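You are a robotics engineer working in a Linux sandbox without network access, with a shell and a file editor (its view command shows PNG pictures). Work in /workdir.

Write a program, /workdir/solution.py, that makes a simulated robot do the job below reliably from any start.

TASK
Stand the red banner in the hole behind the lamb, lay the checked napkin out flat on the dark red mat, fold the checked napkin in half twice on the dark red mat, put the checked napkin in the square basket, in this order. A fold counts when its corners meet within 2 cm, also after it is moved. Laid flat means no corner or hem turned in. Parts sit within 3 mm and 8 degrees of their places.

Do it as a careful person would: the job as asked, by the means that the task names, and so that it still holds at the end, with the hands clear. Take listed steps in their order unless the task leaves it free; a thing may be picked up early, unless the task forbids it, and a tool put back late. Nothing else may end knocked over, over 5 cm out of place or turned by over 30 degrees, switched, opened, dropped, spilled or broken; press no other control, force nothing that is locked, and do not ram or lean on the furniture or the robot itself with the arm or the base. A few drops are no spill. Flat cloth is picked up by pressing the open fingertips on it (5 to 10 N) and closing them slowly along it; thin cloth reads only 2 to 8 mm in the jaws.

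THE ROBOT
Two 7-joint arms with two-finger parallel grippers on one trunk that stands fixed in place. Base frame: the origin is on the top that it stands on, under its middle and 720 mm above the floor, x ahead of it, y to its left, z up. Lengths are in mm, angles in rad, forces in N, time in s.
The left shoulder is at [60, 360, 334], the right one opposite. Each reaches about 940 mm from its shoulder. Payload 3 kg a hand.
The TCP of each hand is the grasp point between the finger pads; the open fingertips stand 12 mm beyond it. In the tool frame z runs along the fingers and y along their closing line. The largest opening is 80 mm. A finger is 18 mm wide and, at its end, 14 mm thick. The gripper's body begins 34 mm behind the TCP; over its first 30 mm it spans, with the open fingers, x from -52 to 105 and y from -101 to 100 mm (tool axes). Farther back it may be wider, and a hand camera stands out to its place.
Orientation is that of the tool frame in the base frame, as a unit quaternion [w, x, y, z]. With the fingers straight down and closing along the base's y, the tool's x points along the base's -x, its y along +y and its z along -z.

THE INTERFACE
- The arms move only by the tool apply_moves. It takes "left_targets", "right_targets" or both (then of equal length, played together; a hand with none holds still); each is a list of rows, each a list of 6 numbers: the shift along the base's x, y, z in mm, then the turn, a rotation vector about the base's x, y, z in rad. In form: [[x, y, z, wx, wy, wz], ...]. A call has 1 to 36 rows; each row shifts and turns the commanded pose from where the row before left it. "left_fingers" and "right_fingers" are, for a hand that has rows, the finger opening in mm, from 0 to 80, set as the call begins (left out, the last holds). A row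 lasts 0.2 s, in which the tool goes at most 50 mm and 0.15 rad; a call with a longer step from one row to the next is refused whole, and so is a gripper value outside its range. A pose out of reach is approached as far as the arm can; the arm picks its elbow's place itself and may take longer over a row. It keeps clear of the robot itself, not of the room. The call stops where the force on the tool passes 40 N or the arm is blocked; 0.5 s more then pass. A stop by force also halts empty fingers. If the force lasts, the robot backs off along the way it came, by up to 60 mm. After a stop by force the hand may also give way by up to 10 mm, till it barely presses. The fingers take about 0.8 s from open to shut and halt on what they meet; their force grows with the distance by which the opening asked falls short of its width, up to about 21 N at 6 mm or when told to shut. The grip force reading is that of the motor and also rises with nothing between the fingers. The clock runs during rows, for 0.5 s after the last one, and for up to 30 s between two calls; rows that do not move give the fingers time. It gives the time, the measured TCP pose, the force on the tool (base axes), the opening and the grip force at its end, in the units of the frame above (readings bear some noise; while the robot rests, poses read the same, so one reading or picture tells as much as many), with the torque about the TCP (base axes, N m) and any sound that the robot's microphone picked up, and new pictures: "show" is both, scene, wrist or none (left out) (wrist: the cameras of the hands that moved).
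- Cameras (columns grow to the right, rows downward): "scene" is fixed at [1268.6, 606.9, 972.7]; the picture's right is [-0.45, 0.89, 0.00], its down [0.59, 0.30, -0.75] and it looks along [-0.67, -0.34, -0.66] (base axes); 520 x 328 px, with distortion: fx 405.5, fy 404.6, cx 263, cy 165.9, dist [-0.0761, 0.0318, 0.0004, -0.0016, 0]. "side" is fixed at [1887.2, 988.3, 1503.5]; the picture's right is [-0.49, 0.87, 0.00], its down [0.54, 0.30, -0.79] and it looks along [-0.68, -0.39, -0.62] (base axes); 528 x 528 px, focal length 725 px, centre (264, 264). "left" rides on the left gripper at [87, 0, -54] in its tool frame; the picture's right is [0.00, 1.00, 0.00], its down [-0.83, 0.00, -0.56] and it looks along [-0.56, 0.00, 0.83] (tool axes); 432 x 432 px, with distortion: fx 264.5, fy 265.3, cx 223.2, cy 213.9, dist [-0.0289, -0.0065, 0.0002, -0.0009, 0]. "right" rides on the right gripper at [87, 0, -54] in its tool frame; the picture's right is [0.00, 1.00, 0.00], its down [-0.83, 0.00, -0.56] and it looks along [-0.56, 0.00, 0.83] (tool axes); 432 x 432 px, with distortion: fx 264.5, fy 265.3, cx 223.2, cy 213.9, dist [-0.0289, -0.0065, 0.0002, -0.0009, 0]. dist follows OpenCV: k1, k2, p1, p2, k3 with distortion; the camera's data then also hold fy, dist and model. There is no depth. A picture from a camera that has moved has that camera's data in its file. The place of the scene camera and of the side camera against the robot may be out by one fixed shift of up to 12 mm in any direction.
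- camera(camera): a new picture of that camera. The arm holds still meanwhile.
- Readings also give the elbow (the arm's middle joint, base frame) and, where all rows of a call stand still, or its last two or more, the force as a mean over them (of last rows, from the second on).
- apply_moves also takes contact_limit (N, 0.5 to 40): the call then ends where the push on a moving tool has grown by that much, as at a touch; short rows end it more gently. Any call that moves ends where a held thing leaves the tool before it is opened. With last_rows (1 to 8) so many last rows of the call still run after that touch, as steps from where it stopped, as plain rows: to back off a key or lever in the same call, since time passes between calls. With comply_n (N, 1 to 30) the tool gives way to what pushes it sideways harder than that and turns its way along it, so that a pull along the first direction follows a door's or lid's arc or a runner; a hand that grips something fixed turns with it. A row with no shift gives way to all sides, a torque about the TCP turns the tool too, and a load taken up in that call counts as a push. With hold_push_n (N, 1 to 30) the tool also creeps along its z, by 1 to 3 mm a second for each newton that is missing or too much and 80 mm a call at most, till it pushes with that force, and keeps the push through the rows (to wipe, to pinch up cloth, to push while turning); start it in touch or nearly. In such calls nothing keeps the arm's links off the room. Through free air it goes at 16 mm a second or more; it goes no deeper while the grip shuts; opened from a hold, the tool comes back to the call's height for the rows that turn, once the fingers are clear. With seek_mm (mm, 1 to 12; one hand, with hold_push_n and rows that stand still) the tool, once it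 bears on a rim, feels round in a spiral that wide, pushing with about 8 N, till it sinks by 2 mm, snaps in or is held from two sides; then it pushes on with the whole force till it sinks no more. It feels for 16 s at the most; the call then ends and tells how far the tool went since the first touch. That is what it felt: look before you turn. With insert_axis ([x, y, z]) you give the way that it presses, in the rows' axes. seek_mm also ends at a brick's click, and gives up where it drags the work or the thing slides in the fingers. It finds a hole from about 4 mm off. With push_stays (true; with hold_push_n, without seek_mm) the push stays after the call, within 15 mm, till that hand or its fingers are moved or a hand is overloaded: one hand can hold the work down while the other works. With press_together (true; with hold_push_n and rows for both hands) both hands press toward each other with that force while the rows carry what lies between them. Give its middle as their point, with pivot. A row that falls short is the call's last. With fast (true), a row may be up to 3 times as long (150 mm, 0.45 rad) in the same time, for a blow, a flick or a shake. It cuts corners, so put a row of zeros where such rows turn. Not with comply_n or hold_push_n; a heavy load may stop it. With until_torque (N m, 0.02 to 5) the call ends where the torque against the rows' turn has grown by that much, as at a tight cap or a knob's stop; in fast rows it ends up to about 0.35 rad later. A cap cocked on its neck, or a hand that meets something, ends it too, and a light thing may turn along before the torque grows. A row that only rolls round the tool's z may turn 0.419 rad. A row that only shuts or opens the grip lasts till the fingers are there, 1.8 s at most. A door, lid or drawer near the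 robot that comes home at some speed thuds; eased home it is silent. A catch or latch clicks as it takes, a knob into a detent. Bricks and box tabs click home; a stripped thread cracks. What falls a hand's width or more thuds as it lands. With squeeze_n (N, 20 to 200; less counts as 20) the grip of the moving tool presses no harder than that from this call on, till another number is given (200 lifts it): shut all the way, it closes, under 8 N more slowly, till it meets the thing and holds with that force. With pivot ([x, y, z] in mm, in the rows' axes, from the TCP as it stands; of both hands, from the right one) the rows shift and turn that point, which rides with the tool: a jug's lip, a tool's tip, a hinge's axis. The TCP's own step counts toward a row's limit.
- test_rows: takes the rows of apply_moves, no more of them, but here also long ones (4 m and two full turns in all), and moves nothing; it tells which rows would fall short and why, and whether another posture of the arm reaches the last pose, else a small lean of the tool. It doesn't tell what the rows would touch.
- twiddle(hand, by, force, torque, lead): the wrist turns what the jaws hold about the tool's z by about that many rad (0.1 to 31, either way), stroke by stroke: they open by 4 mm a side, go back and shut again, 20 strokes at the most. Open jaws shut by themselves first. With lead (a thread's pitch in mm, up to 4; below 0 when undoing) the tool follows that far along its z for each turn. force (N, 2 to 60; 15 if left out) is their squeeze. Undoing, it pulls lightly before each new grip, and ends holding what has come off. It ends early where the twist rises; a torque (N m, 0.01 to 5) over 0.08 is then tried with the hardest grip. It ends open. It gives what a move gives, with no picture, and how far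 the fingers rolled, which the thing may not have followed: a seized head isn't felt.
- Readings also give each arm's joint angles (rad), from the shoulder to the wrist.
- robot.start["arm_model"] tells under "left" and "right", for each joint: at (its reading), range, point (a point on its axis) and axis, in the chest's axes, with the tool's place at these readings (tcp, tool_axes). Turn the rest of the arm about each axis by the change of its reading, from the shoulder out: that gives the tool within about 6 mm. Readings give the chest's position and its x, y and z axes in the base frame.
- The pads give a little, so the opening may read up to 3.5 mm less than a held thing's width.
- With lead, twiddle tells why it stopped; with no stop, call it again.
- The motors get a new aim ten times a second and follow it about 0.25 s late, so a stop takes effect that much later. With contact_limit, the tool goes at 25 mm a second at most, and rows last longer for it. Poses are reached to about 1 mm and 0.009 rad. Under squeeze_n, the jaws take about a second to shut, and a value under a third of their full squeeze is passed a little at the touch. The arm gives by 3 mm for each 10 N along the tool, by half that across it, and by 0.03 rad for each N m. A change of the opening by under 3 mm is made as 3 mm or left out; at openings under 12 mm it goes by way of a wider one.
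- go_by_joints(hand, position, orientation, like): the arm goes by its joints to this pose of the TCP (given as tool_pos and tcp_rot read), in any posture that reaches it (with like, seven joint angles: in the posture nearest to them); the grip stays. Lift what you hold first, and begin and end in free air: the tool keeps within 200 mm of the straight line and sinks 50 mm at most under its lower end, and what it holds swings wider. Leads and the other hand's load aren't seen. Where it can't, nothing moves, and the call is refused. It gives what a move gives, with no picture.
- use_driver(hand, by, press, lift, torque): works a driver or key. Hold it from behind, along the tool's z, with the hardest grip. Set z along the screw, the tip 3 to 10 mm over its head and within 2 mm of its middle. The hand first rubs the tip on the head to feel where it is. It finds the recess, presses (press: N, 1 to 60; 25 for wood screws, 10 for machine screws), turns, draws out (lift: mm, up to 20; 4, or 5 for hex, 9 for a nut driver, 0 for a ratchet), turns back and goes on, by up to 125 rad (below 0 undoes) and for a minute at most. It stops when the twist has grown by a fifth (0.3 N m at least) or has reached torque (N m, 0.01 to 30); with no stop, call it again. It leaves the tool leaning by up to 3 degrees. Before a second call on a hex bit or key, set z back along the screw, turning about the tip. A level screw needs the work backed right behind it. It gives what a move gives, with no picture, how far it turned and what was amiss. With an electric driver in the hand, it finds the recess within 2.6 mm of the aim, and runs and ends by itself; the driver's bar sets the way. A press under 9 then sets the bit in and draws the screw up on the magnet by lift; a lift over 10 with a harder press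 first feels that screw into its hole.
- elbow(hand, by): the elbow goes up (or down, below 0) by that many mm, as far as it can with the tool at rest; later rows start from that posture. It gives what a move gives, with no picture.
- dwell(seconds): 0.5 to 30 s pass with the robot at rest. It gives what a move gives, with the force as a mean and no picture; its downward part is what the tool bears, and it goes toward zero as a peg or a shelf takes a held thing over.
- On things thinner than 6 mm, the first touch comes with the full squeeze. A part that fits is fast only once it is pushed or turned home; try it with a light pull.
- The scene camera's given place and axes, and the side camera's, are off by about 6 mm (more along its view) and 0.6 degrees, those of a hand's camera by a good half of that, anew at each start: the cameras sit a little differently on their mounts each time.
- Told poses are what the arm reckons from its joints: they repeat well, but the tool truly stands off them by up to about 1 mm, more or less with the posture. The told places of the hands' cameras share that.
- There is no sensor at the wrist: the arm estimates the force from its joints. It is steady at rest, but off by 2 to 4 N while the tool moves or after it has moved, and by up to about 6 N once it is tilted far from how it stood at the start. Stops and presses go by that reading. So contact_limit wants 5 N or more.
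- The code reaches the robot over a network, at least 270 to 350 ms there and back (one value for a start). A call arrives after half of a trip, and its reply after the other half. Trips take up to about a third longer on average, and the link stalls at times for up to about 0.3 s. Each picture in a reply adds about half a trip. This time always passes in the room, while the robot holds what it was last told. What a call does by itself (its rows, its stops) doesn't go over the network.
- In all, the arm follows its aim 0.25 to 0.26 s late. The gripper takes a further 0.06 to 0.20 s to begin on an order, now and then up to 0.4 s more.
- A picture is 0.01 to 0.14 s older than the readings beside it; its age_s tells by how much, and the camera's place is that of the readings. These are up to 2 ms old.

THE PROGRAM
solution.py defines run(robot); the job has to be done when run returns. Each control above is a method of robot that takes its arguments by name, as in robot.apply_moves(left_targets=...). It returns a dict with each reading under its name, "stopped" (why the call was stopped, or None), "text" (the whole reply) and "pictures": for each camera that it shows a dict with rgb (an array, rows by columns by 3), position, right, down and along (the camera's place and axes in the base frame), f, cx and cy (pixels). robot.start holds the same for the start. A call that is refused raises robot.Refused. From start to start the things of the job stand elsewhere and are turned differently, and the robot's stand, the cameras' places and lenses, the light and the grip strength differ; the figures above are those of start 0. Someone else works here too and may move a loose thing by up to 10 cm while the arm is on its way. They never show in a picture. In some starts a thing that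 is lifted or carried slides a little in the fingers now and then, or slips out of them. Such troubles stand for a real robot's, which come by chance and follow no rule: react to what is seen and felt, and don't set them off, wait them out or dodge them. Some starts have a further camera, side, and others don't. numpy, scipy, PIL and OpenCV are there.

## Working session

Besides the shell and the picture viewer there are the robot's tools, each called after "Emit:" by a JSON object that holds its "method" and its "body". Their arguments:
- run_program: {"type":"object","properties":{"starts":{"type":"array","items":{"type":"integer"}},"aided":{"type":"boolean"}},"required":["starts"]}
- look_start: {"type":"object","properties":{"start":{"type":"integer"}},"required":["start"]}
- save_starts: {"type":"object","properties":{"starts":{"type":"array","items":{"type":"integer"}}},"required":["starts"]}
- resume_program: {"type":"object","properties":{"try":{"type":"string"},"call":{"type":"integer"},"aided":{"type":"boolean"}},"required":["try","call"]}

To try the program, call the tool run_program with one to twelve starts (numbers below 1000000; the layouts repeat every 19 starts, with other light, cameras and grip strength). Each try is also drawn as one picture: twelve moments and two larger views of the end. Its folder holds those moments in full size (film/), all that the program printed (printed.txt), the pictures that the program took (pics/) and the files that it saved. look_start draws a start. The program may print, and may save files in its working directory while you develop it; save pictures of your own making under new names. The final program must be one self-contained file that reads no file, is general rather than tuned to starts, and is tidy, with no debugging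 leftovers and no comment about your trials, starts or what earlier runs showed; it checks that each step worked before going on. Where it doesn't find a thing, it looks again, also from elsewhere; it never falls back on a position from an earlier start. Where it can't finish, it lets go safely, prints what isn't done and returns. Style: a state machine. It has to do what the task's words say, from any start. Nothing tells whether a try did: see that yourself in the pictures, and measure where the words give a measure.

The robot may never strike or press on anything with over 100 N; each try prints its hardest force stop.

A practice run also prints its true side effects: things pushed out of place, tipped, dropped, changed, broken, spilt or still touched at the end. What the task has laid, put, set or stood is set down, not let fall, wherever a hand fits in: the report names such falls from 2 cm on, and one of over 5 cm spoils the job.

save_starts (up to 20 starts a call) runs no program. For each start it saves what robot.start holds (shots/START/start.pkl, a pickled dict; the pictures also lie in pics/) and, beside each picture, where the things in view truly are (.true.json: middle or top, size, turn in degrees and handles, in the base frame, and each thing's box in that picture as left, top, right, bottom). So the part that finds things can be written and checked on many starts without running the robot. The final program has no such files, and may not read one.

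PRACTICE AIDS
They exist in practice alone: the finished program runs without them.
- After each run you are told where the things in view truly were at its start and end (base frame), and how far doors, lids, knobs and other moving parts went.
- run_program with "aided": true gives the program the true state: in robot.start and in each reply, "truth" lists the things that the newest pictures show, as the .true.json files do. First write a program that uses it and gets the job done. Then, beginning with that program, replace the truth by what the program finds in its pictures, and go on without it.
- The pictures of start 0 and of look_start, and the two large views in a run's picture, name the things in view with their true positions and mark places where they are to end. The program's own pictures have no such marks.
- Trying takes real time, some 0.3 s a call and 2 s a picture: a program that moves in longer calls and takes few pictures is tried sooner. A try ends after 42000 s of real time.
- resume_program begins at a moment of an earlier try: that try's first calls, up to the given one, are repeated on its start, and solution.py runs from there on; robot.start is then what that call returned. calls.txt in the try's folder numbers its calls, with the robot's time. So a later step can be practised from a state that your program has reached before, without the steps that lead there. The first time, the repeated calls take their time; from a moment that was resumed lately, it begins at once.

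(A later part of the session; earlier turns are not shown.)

```bash
cd /workdir; sed -n 420,640p src/d_job.py; cat dev/log.py; cat dev/tb.sh
```

```text
        arms.rise(BOTH, TRAVEL_Z, step=25)
        self.napkin, self.trailing = (place, 425), facing + 180
        return self.inspect_napkin

    def smooth_napkin(self):
        """Set a fingertip on each corner of the hem that was laid last, and draw the cloth taut."""
        facing = self.trailing + 180
        hem, slack = self.napkin.side(facing), self.napkin.slack(facing)
        outward = heading(self.napkin.box.facing(facing))
        strokes = [self.mat.nearest(corner.point + (length + 10) * outward + apart * hem.along, -10) - corner.point
                   for corner, length, apart in zip((hem.first, hem.second), slack, (-6, 6))]
        grips = deal([(*grip, stroke) for grip, stroke in zip(hem.corner_grips(-12), strokes)])
        across = bearing(grips[RIGHT][0] - grips[LEFT][0])
        self.press({hand: (grips[hand][0], tool(across + turn)) for hand, turn in zip(BOTH, (0, 180))}, 30)
        self.arms.shift({hand: at(grips[hand][2], 0) for hand in BOTH}, step=2)
        self.arms.rise(BOTH, TRAVEL_Z, step=25)
        return self.inspect_napkin

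    def stroke_corner(self):
        """Brush a corner that stands up or is turned in outward with the shut fingers."""
        corner = self.napkin.bluntest_corner()
        path = (60, 50), (60, 26), (55, 20), (12, 20), (12, 18.5), (12, 18.5), (12, 60)
        stroke = [at(corner.ideal + inset * corner.inward, z) for inset, z in path]
        self.arms.travel(RIGHT, stroke[0], tool(90), fingers=0)
        self.arms.follow({RIGHT: [(point, None) for point in stroke]}, step=4)
        return self.inspect_napkin

    def lay_doubled(self, ridge, start, facing, drop=150.0):
        """Lift a ridge till both halves hang free, and lay them down together from start on."""
        self.arms.rise(BOTH, drop + 20, step=18)
        ridge.swing(start, drop + 20, nearest_turn(facing + 90, -45, 180), step=20)
        self.check_holding(BOTH)
        descent = drop * np.array([(0.07, 1.03), (0.47, 0.88), (0.8, 0.67), (1.1, 0.39)])
        ridge.lead(start, facing, [*descent, (drop + 45, 30), (drop + 65, 24), (drop + 75, 22)], step=[14] * 6 + [4])
        self.arms.move_jaws({h: at(10 * heading(facing), 0) for h in BOTH}, 28)
        self.arms.rise(BOTH, TRAVEL_Z, step=25)

    def fold_once(self):
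        """Lift the napkin by the middles of two opposite hems and lay it down doubled."""
        ridge = self.pinch_ridge(self.napkin.halving_grips(), 44)
        place = self.work_place()
        self.lay_doubled(ridge, place + (0, 145), -90)
        self.napkin, self.trailing = (place, 410), 90
        return self.inspect_napkin

    def fold_again(self):
        """Lift the strip by the middles of its long sides and lay it down doubled."""
        hems = self.napkin.side(90)
        grip, _ = hems.middle_grip(4, 1)
        opposite = grip + 124 * left_of(hems.along) + 3 * hems.along
        ridge = self.pinch_ridge([(grip, hems.along), (opposite, hems.along)], 46)
        start = self.mat.nearest(RUNWAY_START, -45)
        self.lay_doubled(ridge, start, RUNWAY)
        self.napkin, self.trailing = (start + 160 * heading(RUNWAY), 220), RUNWAY + 135
        return self.inspect_napkin

    def look_at_corners(self):
        """The outline of the four stacked corners from close by, and the bearing along which they point."""
        course = self.napkin.box.facing(RUNWAY) + 135
        place = self.napkin.corner_toward(heading(course)).point
        view = self.look_from(at(place, 150), course + 180, 20)
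        close = find_napkin(view, [self.mat, self.basket], self.ground(place) + 2 * CLOTH, 120, 0.5)
        if close is None or norm(close.nose(course, 10)[0] - place) > 35:
            raise Setback("the napkin's corners are not where they were")
        return close, course

    def gather_corners(self):
        """Shut the left hand on the tips of the four corners and lift them just off the ground."""
        close, course = self.look_at_corners()
        middle, width = close.nose(course, 19)
        half = np.clip(width + 12, 46, 78) / 2
        pads = [middle + 9 * heading(course) + half * heading(course + turn) for turn in (90, -90)]
        if self.basket and self.basket.holds(middle):
            pads = [self.basket.nearest(pad, -26) for pad in pads]
        place, across = np.mean(pads, 0), pads[0] - pads[1]
        self.gather(LEFT, place, tool(bearing(across) + 90, 5), norm(across))
        self.arms.shift({LEFT: 4 * UP}, step=2)
        return place

    def release_corners(self):
        self.arms.set_fingers([LEFT], 28)
        self.arms.rise([LEFT], 55, step=15)

    def nip_corners(self):
        """Push the tips of the four corners onto one another."""
        self.gather_corners()
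        self.release_corners()
        return self.check_corners

    def check_corners(self):
        """See whether the four corners meet, on the mat or in the basket."""
        self.rest_right_arm()
        if self.locate_napkin().is_packet():
            close, course = self.look_at_corners()
            self.gap = float(close.corner_gap(course))
            if self.gap > CORNERS_MEET - 3.5 and self.history[-6:].count('nip_corners') < 3:
                return self.nip_corners
        return self.inspect_basket

    # ---- the basket

    def locate_basket(self):
        self.rest_right_arm()
        self.basket = self.search('the basket', find_basket, self.basket and self.basket.centre - (40, 0))
        self.home = self.home or self.basket
        self.notice_block()
        return self.basket

    def basket_is_away(self):
        return self.home is not None and norm(self.basket.centre - self.home.centre) > 25

    def berth(self):
        """The place for the basket just beyond the napkin's crease, and the bearing that leads into it."""
        facing = self.napkin.box.facing(RUNWAY)
        return self.napkin.box.centre + (NAPKIN_SIDE / 4 + 32 + BASKET_SIDE / 2) * heading(facing), facing

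    def inspect_basket(self):
        """See how the basket stands to the folded napkin."""
        basket, napkin = self.locate_basket(), self.locate_napkin()
        if basket.holds(napkin.outline) or not napkin.is_packet():
            return self.check_basket
        goal, facing = self.berth()
        ready = norm(basket.centre - goal) < 25 and abs(basket.facing(facing) - facing) < 12
        return self.lay_in_basket if ready or basket.holds(napkin.box.centre, 70) else self.bring_basket

    def carry_basket(self, goal, facing):
        """Carry the basket by its far wall, just over the table and round the banner's block; facing is that wall's."""
        arms, start, home = self.arms, self.basket.centre, self.home

        def pose(centre, facing, level):
            grip = centre + (BASKET_SIDE - BASKET_WALL) / 2 * heading(facing)
            return at(grip, level + BASKET_RIM - 9), tool(facing - 90)

        stages = [(start, self.basket.facing(-22))]
        lane = max(self.block[0] + 170, 600)
        ends = np.clip([start[1], goal[1]], self.block[1] - 120, self.block[1] + 160)
        if np.ptp(ends) > 30:
            stages += [(np.array([lane, y]), home.yaw) for y in ends]
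        stages += [(goal + 20 * (goal[1] < ends[1] < ends[0] - 30), facing), (goal, facing)]
        levels = [MAT_TOP * self.mat.holds(centre, 20) for centre in (start, goal)]
        arms.travel(LEFT, *pose(*stages[0], levels[0] + 45), fingers=24)
        arms.go(LEFT, *pose(*stages[0], levels[0]), step=6)
        arms.set_fingers([LEFT], 0)
        if not 3 < arms.opening(LEFT) < 12:
            raise Setback("the fingers did not close on the basket's wall")
        path = [pose(*stage, 36) for stage in stages] + [pose(goal, facing, levels[1] + 0.5)] * 2
        try:
            arms.follow({LEFT: path}, step=[4] + [18] * (len(stages) - 1) + [3, 3])
        finally:
            facing = bearing(arms.rotation(LEFT)[:, 1])
            centre = arms.position(LEFT)[:2] - BASKET_SIDE / 2 * heading(facing)
            self.basket = Box(centre + BASKET_SIDE / np.sqrt(2) * heading(facing + np.arange(45, 360, 90)).T)
        arms.set_fingers([LEFT], 20)
        arms.rise([LEFT], 80, step=15)

    def bring_basket(self):
        """Both hands cannot reach the basket where it stands, so bring it to the napkin."""
        goal, facing = self.berth()
        self.carry_basket(goal, facing - 90)
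        return self.inspect_basket

    def take_open_edge(self):
        """Gather both ends of the edge opposite the crease and lift the napkin by it."""
        arms, facing = self.arms, self.napkin.box.facing(RUNWAY)
        right = self.napkin.corner_toward(heading(facing - 135)).point + 14 * heading(facing + 45)
        left = self.gather_corners()
        arms.go(LEFT, at(left, self.ground(left) + 20), tool(facing - 75, -23))
        self.check_holding([LEFT])
        rotation = tool(facing + 45, -12)
        arms.travel(RIGHT, at(right + 40 * heading(facing - 90), 90), rotation)
        self.gather(RIGHT, right, rotation, 56)
        arms.shift({RIGHT: 4 * UP})
        ridge = Ridge(arms, norm(right - left) - 5, bearing(right - left), -20, splay=25)
        ridge.lead((left + right) / 2, facing, [(0, 26), (0, 34)], step=5)
        self.check_holding(BOTH)
        ridge.lead((left + right) / 2, facing, [(20, 90), (80, 160), (140, 205)], step=12)
        self.check_holding(BOTH)
        return ridge

    def lay_in_basket(self):
        """Hanging from its open edge the napkin keeps its corners together; lay it in that way, crease first."""
        arms, basket = self.arms, self.basket
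        ridge = self.take_open_edge()
        facing = basket.facing(ridge.turn + 90)
        ridge.turn = facing - 90
        ridge.lead(basket.centre, facing, [(75, 205), (80, 175), (80, 175), (70, 155), (20, 125), (-32, 85), (-57, 45),
                                           (-62, 24)], step=[12, 12, 12, 8, 8, 8, 8, 4])
        arms.set_fingers([RIGHT], 24)
        arms.rise([RIGHT], 100)
        arms.shift({RIGHT: at(80 * heading(ridge.turn), 50)})
        arms.go(LEFT, at(arms.aim[LEFT][0], 23), tool(facing - 45, 5))
        self.release_corners()
        self.napkin = (basket.centre, BASKET_SIDE)
        return self.check_corners

    def return_basket(self):
        """Put the basket back where it stood."""
        self.carry_basket(self.home.centre, self.home.yaw)
        return self.check_basket

    def check_basket(self):
        """See that the basket is back in its place with the folded napkin in it."""
        basket = self.locate_basket()
        if self.basket_is_away():
            return self.return_basket
        self.napkin = (basket.centre, BASKET_SIDE)
        napkin = self.locate_napkin()
        if napkin.is_packet() and basket.holds(napkin.outline, 10):
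            self.steps_done = 5
            return None
        return None if self.given_up else self.inspect_napkin


def run(robot):
    Job(robot).run()


# ======== development only
import pickle, traceback, time
_F = open('log.txt', 'w')
def LOG(*a): print(*a, file=_F, flush=True)
TR = {}; KEEP = []; STATE = ['']; NCALL = [0]
def width(points): return max(norm(a - b) for a in points for b in points)
def _rel(C):
    a = 45 if C[0, 1] < 250 else 90; M = np.array([at(heading(a), 0), at(heading(a + 90), 0), UP])
    return ''.join('(%d,%d,%d)' % tuple(np.round(M @ (C[i] - C[0]))) for i in (3, 2, 1))
def _nap():
    t = TR.get('checked napkin')
    if not t: return ''
    C = np.array(t['own_corners']); d = lambda i, j: norm(C[i] - C[j])
    if max(d(*k) for k in combinations(range(4),2))<90: return 'nap Q%d c1=%s top%d rel3,2,1 %s' % (max(d(*k) for k in combinations(range(4),2)), '%d,%d,%d' % tuple(C[1]), t['top_z'], _rel(C))
    if max(d(0,3),d(1,2))<90: return 'nap H c0=%s c1=%s top%d 3-0 %s 2-1 %s' % ('%d,%d,%d' % tuple(C[0]), '%d,%d,%d' % tuple(C[1]), t['top_z'], '(%d,%d,%d)' % tuple(C[3]-C[0]), '(%d,%d,%d)' % tuple(C[2]-C[1]))
    return 'nap %s top%d open%.2f d01,23,03,12,02,13=%s' % (' '.join('%d,%d,%d' % tuple(p) for p in C), t['top_z'], t['lies_open'], [round(d(*k)) for k in ((0,1),(2,3),(0,3),(1,2),(0,2),(1,3))])
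def _short():
    t = TR.get('checked napkin')
    if not t: return ''
    C = np.array(t['own_corners']); D = sorted(round(norm(C[i] - C[j])) for i, j in combinations(range(4), 2))
    return '%.2f%s' % (t['lies_open'], '/%d' % D[-1] if D[-1] < 80 else '/%d,%d' % (D[0], D[1]) if D[1] < 60 else '')
_send = Arms.send
def send(self, rows, fingers=None, **o):
    if DEV.get('pics') and STATE[0] in DEV['pics']: o['show'] = 'both'
    before = self.reply
    try: _send(self, rows, fingers, **o)
    finally:
        Q = self.reply; NCALL[0] += 1
        LOG('  #%d t%.0f' % (NCALL[0], Q['t']), ' | '.join('%s %s F%s w%.1f j%.1f' % (h[0], Q[h + '_tool_pos'], [round(f) for f in Q[h + '_wrist_force']], Q[h + '_gripper_width'], Q[h + '_joint angles'][2]) for h in rows), Q['stopped'] or '', *[l for l in Q['text'].split('\n') if 'sound' in l or 'short' in l])
        if Q is not before and Q.get('pictures'):
            for t in Q.get('truth') or []:
                if 'centre' in t and t['name'] in ('checked napkin', 'easter banner', 'plaster lamb', 'square basket', 'banner block', 'dark red mat'):
                    old = TR.get(t['name']); TR[t['name']] = t
                    if t['name'] == 'checked napkin':
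                        if not old or old['own_corners'] != t['own_corners']: LOG('     ', _nap())
                    elif not old or norm(np.subtract(old['centre'], t['centre'])) > 1.5: LOG('     ', t['name'], t['centre'], t['yaw'], t['tilt'], t['foot_top_z'])
            q = dict(Q); q['pictures'] = {k: v for k, v in Q['pictures'].items() if k == LEFT}; KEEP.append((NCALL[0], STATE[0], q))
Arms.send = send
_untw = Arms.untwist
def untw(self, h):
    b = self.reply[h + '_joint angles']; _untw(self, h)
    if b is not self.reply[h + '_joint angles']: NCALL[0] += 1; LOG('  #%d untwist' % NCALL[0], h, b, self.reply[h + '_joint angles']); TRACE.append('U' + h[0])
Arms.untwist = untw
class Stop(BaseException): pass
TRACE = []
def _wrap(name):
    f = getattr(Job, name)
    def g(self):
        if name in DEV.get('stop', ()) and self.history.count(name) >= DEV['stop'][name]: raise Stop
        STATE[0] = name; LOG('==', name, 'after call', NCALL[0])
        pickle.dump({k: v for k, v in vars(self).items() if k in ('white', 'mount_error', 'hole', 'ball', 'steps_done')} | {'mat': self.mat and self.mat.corners()}, open('state.pkl', 'wb'))
        try: return f(self)
        finally:
            if name in ('inspect_napkin', 'check_corners', 'check_basket') and isinstance(self.napkin, Napkin):
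                n = self.napkin; LOG('   seen share %.3f' % n.share, 'box', n.box.size.round(), 'sides', [(round(s.length), round(s.bend), round(s.first.angle)) for s in n.sides()], 'corners', [s.first.point.round().tolist() for s in n.sides()])
                TRACE.append('[%s]' % (_short() + (_rel(np.array(TR['checked napkin']['own_corners'])) if TR and self.history[-2:][0] in ('fold_again', 'return_basket') else '') + (' g%d' % self.gap if name == 'check_corners' else '')))
            elif name not in ('survey','take_banner','check_banner','seek_banner','inspect_basket','take_open_edge'): TRACE.append(name[:4])
    g.__name__ = name; setattr(Job, name, g)
for _n in [n for n in vars(Job) if n.split('_')[0] in ('survey', 'seek', 'take', 'plant', 'inspect', 'fetch', 'spread', 'fold', 'tow', 'raise', 'shake', 'open', 'smooth', 'tidy', 'stroke', 'nip', 'bring', 'draw', 'return') or n in ('check_banner', 'check_basket', 'check_corners', 'lay_in_basket')]: _wrap(_n)
CYCLE = [0]
def PAR(name, default):
    if '=' in name: LOG('   ', name); TRACE.append(name)
    V = DEV.get('V', [{}]); return V[CYCLE[0] % len(V)].get(name, DEV.get(name, default))
LAY = {0: {'plaster lamb': [226.0, 230.0], 'dark red mat': [447.0, -151.0], 'banner block': [432.0, 241.0]}, 1: {'plaster lamb': [292.0, 217.0], 'dark red mat': [414.0, -150.0], 'banner block': [433.0, 227.0]}, 2: {'plaster lamb': [277.0, 204.0], 'dark red mat': [414.0, -145.0], 'banner block': [406.0, 241.0]}, 3: {'plaster lamb': [225.0, 224.0], 'banner block': [433.0, 244.0], 'dark red mat': [419.0, -157.0]}, 4: {'plaster lamb': [275.0, 246.0], 'dark red mat': [438.0, -153.0], 'banner block': [438.0, 236.0]}, 5: {'plaster lamb': [269.0, 225.0], 'banner block': [438.0, 254.0], 'dark red mat': [398.0, -149.0]}, 6: {'plaster lamb':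 [268.0, 437.0], 'dark red mat': [394.0, 46.0]}, 7: {'plaster lamb': [273.0, 198.0], 'dark red mat': [402.0, -154.0], 'banner block': [405.0, 243.0]}, 8: {'plaster lamb': [288.0, 199.0], 'dark red mat': [413.0, -155.0], 'banner block': [449.0, 230.0]}, 9: {'plaster lamb': [278.0, 445.0], 'dark red mat': [394.0, 48.0]}, 10: {'plaster lamb': [241.0, 214.0], 'banner block': [451.0, 239.0], 'dark red mat': [405.0, -152.0]}, 11: {'plaster lamb': [214.0, 226.0], 'dark red mat': [414.0, -150.0], 'banner block': [357.0, 249.0]}, 12: {'plaster lamb': [257.0, 237.0], 'banner block': [457.0, 228.0], 'dark red mat': [417.0, -155.0]}, 13: {'plaster lamb': [285.0, 226.0], 'banner block': [435.0, 232.0], 'dark red mat': [447.0, -157.0]}, 14: {'plaster lamb': [251.0, 217.0], 'banner block': [411.0, 229.0], 'dark red mat': [420.0, -154.0]}, 15: {'plaster lamb': [286.0, 211.0], 'banner block': [467.0, 235.0], 'dark red mat': [432.0, -155.0]}, 16: {'plaster lamb': [229.0, 228.0], 'banner block': [343.0, 251.0], 'dark red mat': [404.0, -149.0]}, 17: {'plaster lamb': [267.0, 217.0], 'dark red mat': [424.0, -152.0], 'banner block': [383.0, 232.0]}, 18: {'plaster lamb': [271.0, 226.0], 'dark red mat': [406.0, -148.0], 'banner block': [404.0, 245.0]}}
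def run(robot):
    if 'R' in DEV:
        T = {t['name']: t['centre'][:2] for t in robot.start['truth'] if 'centre' in t}
        lay = min(LAY, key=lambda s: np.mean([norm(np.subtract(T[n], p)) for n, p in LAY[s].items() if n in T]))
        DEV.update(DEV['R'][(lay - DEV['first']) % 19 % len(DEV['R'])]); TRACE.append(str(DEV['R'][(lay - DEV['first']) % 19 % len(DEV['R'])]).replace("'", '').replace(' ', ''))
        LOG('PARS', TRACE[-1])
    job = Job(robot); t0 = time.time()
    try:
        if 'resume' in DEV: DEV['resume'](job)
        else: job.run()
    except Stop: pass
    except Exception: print(traceback.format_exc()[-900:])
    print(*TRACE, 't=%.0f' % job.arms.reply['t'], 'real %.0f' % (time.time() - t0))
    pickle.dump((job.white, job.mount_error, job.mat and job.mat.corners(), KEEP), open('keep.pkl', 'wb'))
#!/bin/bash
# tb.sh RUN: flat corner heights, fold-1 jaws/offsets, fold-2 jaws/offsets
cd /workdir
for d in runs/$(printf %03d $1)_start*; do f=$d/log.txt; echo -n "${d##*start}: "; grep -E "^ +nap [0-9]" $f | tail -1 | awk '{split($2,a,",");split($3,b,",");split($4,c,",");split($5,d,","); printf "z[%s %s %s %s] ", a[3],b[3],c[3],d[3]}'
sed -n '/== fold_once/,/== inspect/p' $f | grep -E " 1(69|70|71)\.[0-9]\]" | tail -1 | grep -oE "w[0-9.]+" | tr '\n' ' '
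grep -E "^ +nap H" $f | head -1 | awk '{printf "%s %s  ", $7,$9}'
sed -n '/== fold_again/,/== inspect/p' $f | grep -E " 1(69|70|71)\.[0-9]\]" | head -1 | grep -oE "w[0-9.]+" | tr '\n' ' '
grep -E "^ +nap Q" $f | head -1 | awk '{printf "%s %s %s", $2,$4,$6}';  echo; done
```

```bash
cd /workdir; ./mk.sh "{'stop':{'shake_out_napkin':1,'open_napkin':1,'spread_napkin':3,'lay_in_basket':3}}"; cat src/c_cloth.py; cat dev/ed.py dev/res.py
```

```text
# ---------------------------------------------------------------- the napkin's shape

def left_of(direction):
    return np.array([-direction[1], direction[0]])


def deal(grips):
    """Which hand takes which of two grips, each a place and a closing direction."""
    return dict(zip(BOTH, sorted(grips, key=lambda grip: grip[0] @ heading(-55))))


def within_press(grips):
    return all(can_press(hand, grip[0]) for hand, grip in deal(grips).items())


class Corner:
    """A corner of an outline, with the directions of the hems that leave it."""

    def __init__(self, outline, index):
        self.index = index
        self.ahead, self.behind, meet = self.hems(outline, 6, 32)
        self.angle = (bearing(self.behind) - bearing(self.ahead)) % 360
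        self.inward = heading(bearing(self.ahead) + self.angle / 2)
        self.point = meet if norm(meet - outline[index]) < 7 else outline[index]
        self.ideal = self.hems(outline, 22, 70)[2]
        self.blunt = float(((outline - self.ideal) @ self.inward).min())

    def hems(self, outline, near, far):
        """The directions of the two hems between those distances from the corner, and where their lines meet."""
        arms = [outline[(self.index + sign * np.arange(near, far)) % len(outline)] for sign in (1, -1)]
        ahead, behind = (unit(outer.mean(0) - inner.mean(0)) for inner, outer in (np.split(arm, 2) for arm in arms))
        run = np.linalg.lstsq(np.c_[ahead, -behind], arms[1].mean(0) - arms[0].mean(0), rcond=None)[0][0]
        return ahead, behind, arms[0].mean(0) + run * ahead


class Napkin:
    """The napkin's outline from above: anticlockwise points, a millimetre apart."""

    def __init__(self, view, outline, whole):
        self.view, self.whole = view, whole
        smooth = ndimage.gaussian_filter1d(outline, 2.0, axis=0, mode='wrap')
        self.outline = resample(np.r_[smooth, smooth[:1]], 1.0)
        self.share = area(self.outline) / NAPKIN_SIDE ** 2
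        self.box = Box(self.outline)

    def corners(self):
        """The places at which the outline juts out sharply."""
        ahead, behind = (np.roll(self.outline, shift, 0) - self.outline for shift in (-20, 20))
        angle = np.degrees(np.arctan2(*behind.T[::-1]) - np.arctan2(*ahead.T[::-1])) % 360
        sharpest = angle == ndimage.minimum_filter1d(angle, 41, mode='wrap')
        return [Corner(self.outline, index) for index in np.flatnonzero(sharpest & (angle < 130))]

    def nose(self, course, depth):
        """The middle and the width of the outline at a depth behind its foremost point along course."""
        axes = np.array([heading(course), heading(course + 90)])
        ahead, aside = (self.outline @ axes.T).T
        aside = aside[ahead > ahead.max() - depth]
        return (ahead.max() - depth, (aside.min() + aside.max()) / 2) @ axes, np.ptp(aside)

    def corner_gap(self, course):
        """About how far apart the stacked corners lie that point along course: fanned out, they make a broad nose."""
        return self.nose(course, 10)[1] - 11

    def corner_toward(self, direction):
        return Corner(self.outline, int(np.argmax(self.outline @ direction)))

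    def stretch(self, first, second):
        """The outline from one corner on to another."""
        count = (second.index - first.index) % len(self.outline) + 1
        return np.roll(self.outline, -first.index, 0)[:count]

    def side(self, facing):
        """The side whose outward bearing is nearest to facing."""
        return Side(self, *(self.corner_toward(heading(self.box.facing(facing) + turn)) for turn in (-45, 45)))

    def sides(self):
        return [self.side(self.box.yaw + turn) for turn in (0, 90, 180, 270)]

    def best_hem(self, facing):
        """The stretch within reach that looks most like a whole hem and faces that way, or None."""
        sides = [Side(self, a, b) for a, b in permutations(self.corners(), 2)]
        hems = [s for s in sides if 200 < s.length < 320 and s.flaw() < 140 * self.share and s.in_reach()]
        return min(hems, default=None, key=lambda s: s.flaw() - 25 * heading(s.facing) @ heading(facing))

    def diagonal(self):
        """Grips for two corners that lie so far apart that they are opposite ones, or None."""
        first, second = (self.corner_toward(sign * self.box.axes[np.argmax(self.box.size)]) for sign in (1, -1))
        grips = [(c.point + 32 * c.inward, left_of(c.inward)) for c in (first, second)]
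        return grips if within_press(grips) and norm(first.point - second.point) > 365 else None

    def white_stripe(self, point, along):
        """How far along from a point the middle of the nearest white stripe lies."""
        run, across = np.meshgrid(np.arange(-2 * CHECKS, 2 * CHECKS), np.arange(-6, CHECKS - 6))
        places = point + np.dstack([run, across]) @ [along, left_of(along)]
        light = self.view.sample(np.dstack([places, np.full_like(run, MAT_TOP + CLOTH)]))[0][..., 0].mean(0)
        wave = (light - light.mean()) * np.hanning(len(light)) @ np.exp(2j * np.pi * run[0] / CHECKS)
        return np.angle(wave) * CHECKS / (2 * np.pi)

    def halving_grips(self):
        """Grips at the middles of two opposite hems, both on the same edge of the same stripe."""
        (first, forth), (second, back) = grips = [self.side(facing).middle_grip(12) for facing in (0, 180)]
        stripes = np.array([self.white_stripe(*grip) for grip in grips])
        shifts = min((nearest_turn(stripes + (edge, -edge), 0, CHECKS) for edge in (-CHECKS / 4, CHECKS / 4)), key=norm)
        return [(first + shifts[0] * forth, forth), (second + shifts[1] * back, back)]

    def bluntest_corner(self):
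        return max((side.first for side in self.sides()), key=lambda corner: corner.blunt)

    def slack(self, facing):
        """By how much the two hems that run toward facing fall short of their length."""
        return [max(NAPKIN_SIDE - self.side(facing + turn).length, 0) for turn in (-90, 90)]

    def is_flat(self):
        straight = all(side.length > 278 and side.bend < 18 for side in self.sides())
        return straight and self.share > 0.92 and self.bluntest_corner().blunt < 11.5

    def is_folded(self, times):
        short, long = np.sort(self.box.size)
        if times == 1:
            straight = all(side.bend < 16 for side in self.sides())
            return straight and 0.47 < self.share < 0.52 and short < 162 and 295 < long < 319
        return 0.21 < self.share < 0.3 and long < 180

    def is_packet(self):
        return 0.18 < self.share < 0.3 and self.box.size.max() < 190


class Side:
    """The part of a napkin's outline between two of its corners."""

    def __init__(self, napkin, first, second):
        self.first, self.second = first, second
        self.points = napkin.stretch(first, second)
        self.length = norm(second.point - first.point)
        self.along = unit(second.point - first.point)
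        self.facing = bearing(self.along) - 90
        self.bend = float(np.abs((self.points - first.point) @ left_of(self.along)).max())

    def flaw(self):
        """How unlike a whole hem with two square corners this side is."""
        skew = sum(max(abs(corner.angle - 90) - 20, 0) for corner in (self.first, self.second))
        return abs(self.length - NAPKIN_SIDE) + abs(len(self.points) - NAPKIN_SIDE) + self.bend + skew

    def in_reach(self):
        return within_press(self.corner_grips())

    def middle_grip(self, inset, onward=0.0):
        """A place set in from the side's middle, and the side's direction there."""
        run = (self.points - self.first.point) @ self.along - onward
        a, b = (self.points[np.argmin(np.abs(run - self.length / 2 - reach))] for reach in (-30, 30))
        return (a + b) / 2 + inset * left_of(unit(b - a)), unit(b - a)

    def corner_grips(self, depth=33.0, inset=12.0):
        """For each end, a place on the adjoining side and a closing direction across this one."""
        ends = ((self.first.point, self.first.behind, self.first.ahead),
                (self.second.point, self.second.ahead, self.second.behind))
        return [(point + depth * adjoining + inset * own, unit(adjoining + left_of(self.along)))
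                for point, adjoining, own in ends]


def find_napkin(view, grounds, z, half=340, cell=1.0):
    """The napkin, or None. On the grounds' warm colours all of it shows, elsewhere its blue checks do."""
    plan = Plan(view, at(view.origin, z), half, cell)
    r, _, b = channels(plan.rgb)
    on_ground = np.any([plan.within(ground.corners(-10)) for ground in grounds if ground], 0)
    checks = plan.closed(is_blue(plan.rgb) & plan.seen, 22)
    cloth = plan.opened(np.where(on_ground, (b > 0.8 * r) & plan.seen, checks), 5)
    for outline in plan.outlines(cloth)[:4]:
        inside = plan.within(outline)
        if area(outline) > 5000 and checks[inside].mean() > 0.6 and np.percentile(r[inside], 85) > 0.5:
            rim = ndimage.binary_dilation(inside, iterations=3)
            return Napkin(view, outline, whole=bool(plan.seen[rim].all()))
    return None
A,B,C,D=('/workdir/src/'+n for n in ('a_core.py','b_vision.py','c_cloth.py','d_job.py'))
def sub(f,a,b):
    s=open(f).read(); assert s.count(a)==1,(f,a,s.count(a)); open(f,'w').write(s.replace(a,b))
def span(f,a,z,b):
    s=open(f).read(); i=s.index(a); j=s.index(z,i+1); open(f,'w').write(s[:i]+b+s[j:])
# res.py RUN START steps_done 'DEV extras' [files]: builds a solution that resumes with exp(job) (default: run from inspect_napkin)
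import sys,pickle,subprocess,numpy as np
run,start,done=map(int,sys.argv[1:4]); w,e,mat,_=pickle.load(open('/workdir/runs/%03d_start%d/keep.pkl'%(run,start),'rb'))
e=e if e.ndim>1 else np.array([e,np.zeros(3)])
open('/workdir/tmp/res_.py','w').write(f'''

def exp(job): job.run(job.inspect_napkin if {done} else job.find_banner)
def resume(job):
    job.white=np.array({w.tolist()}); job.mount_error=np.array({e.tolist()}); job.mat=Box(np.array({mat.tolist()})); job.steps_done={done}; job.hole=np.array({pickle.load(open('/workdir/runs/%03d_start%d/state.pkl'%(run,start),'rb'))['hole'].tolist()})
    job.history*=2; job.napkin=(job.arms.position(LEFT)[:2]+(-66,0),300)
    exp(job)
''')
subprocess.run(['/workdir/mk.sh',"{'resume':resume,%s}"%sys.argv[4],'tmp/res_.py']+sys.argv[5:])
```

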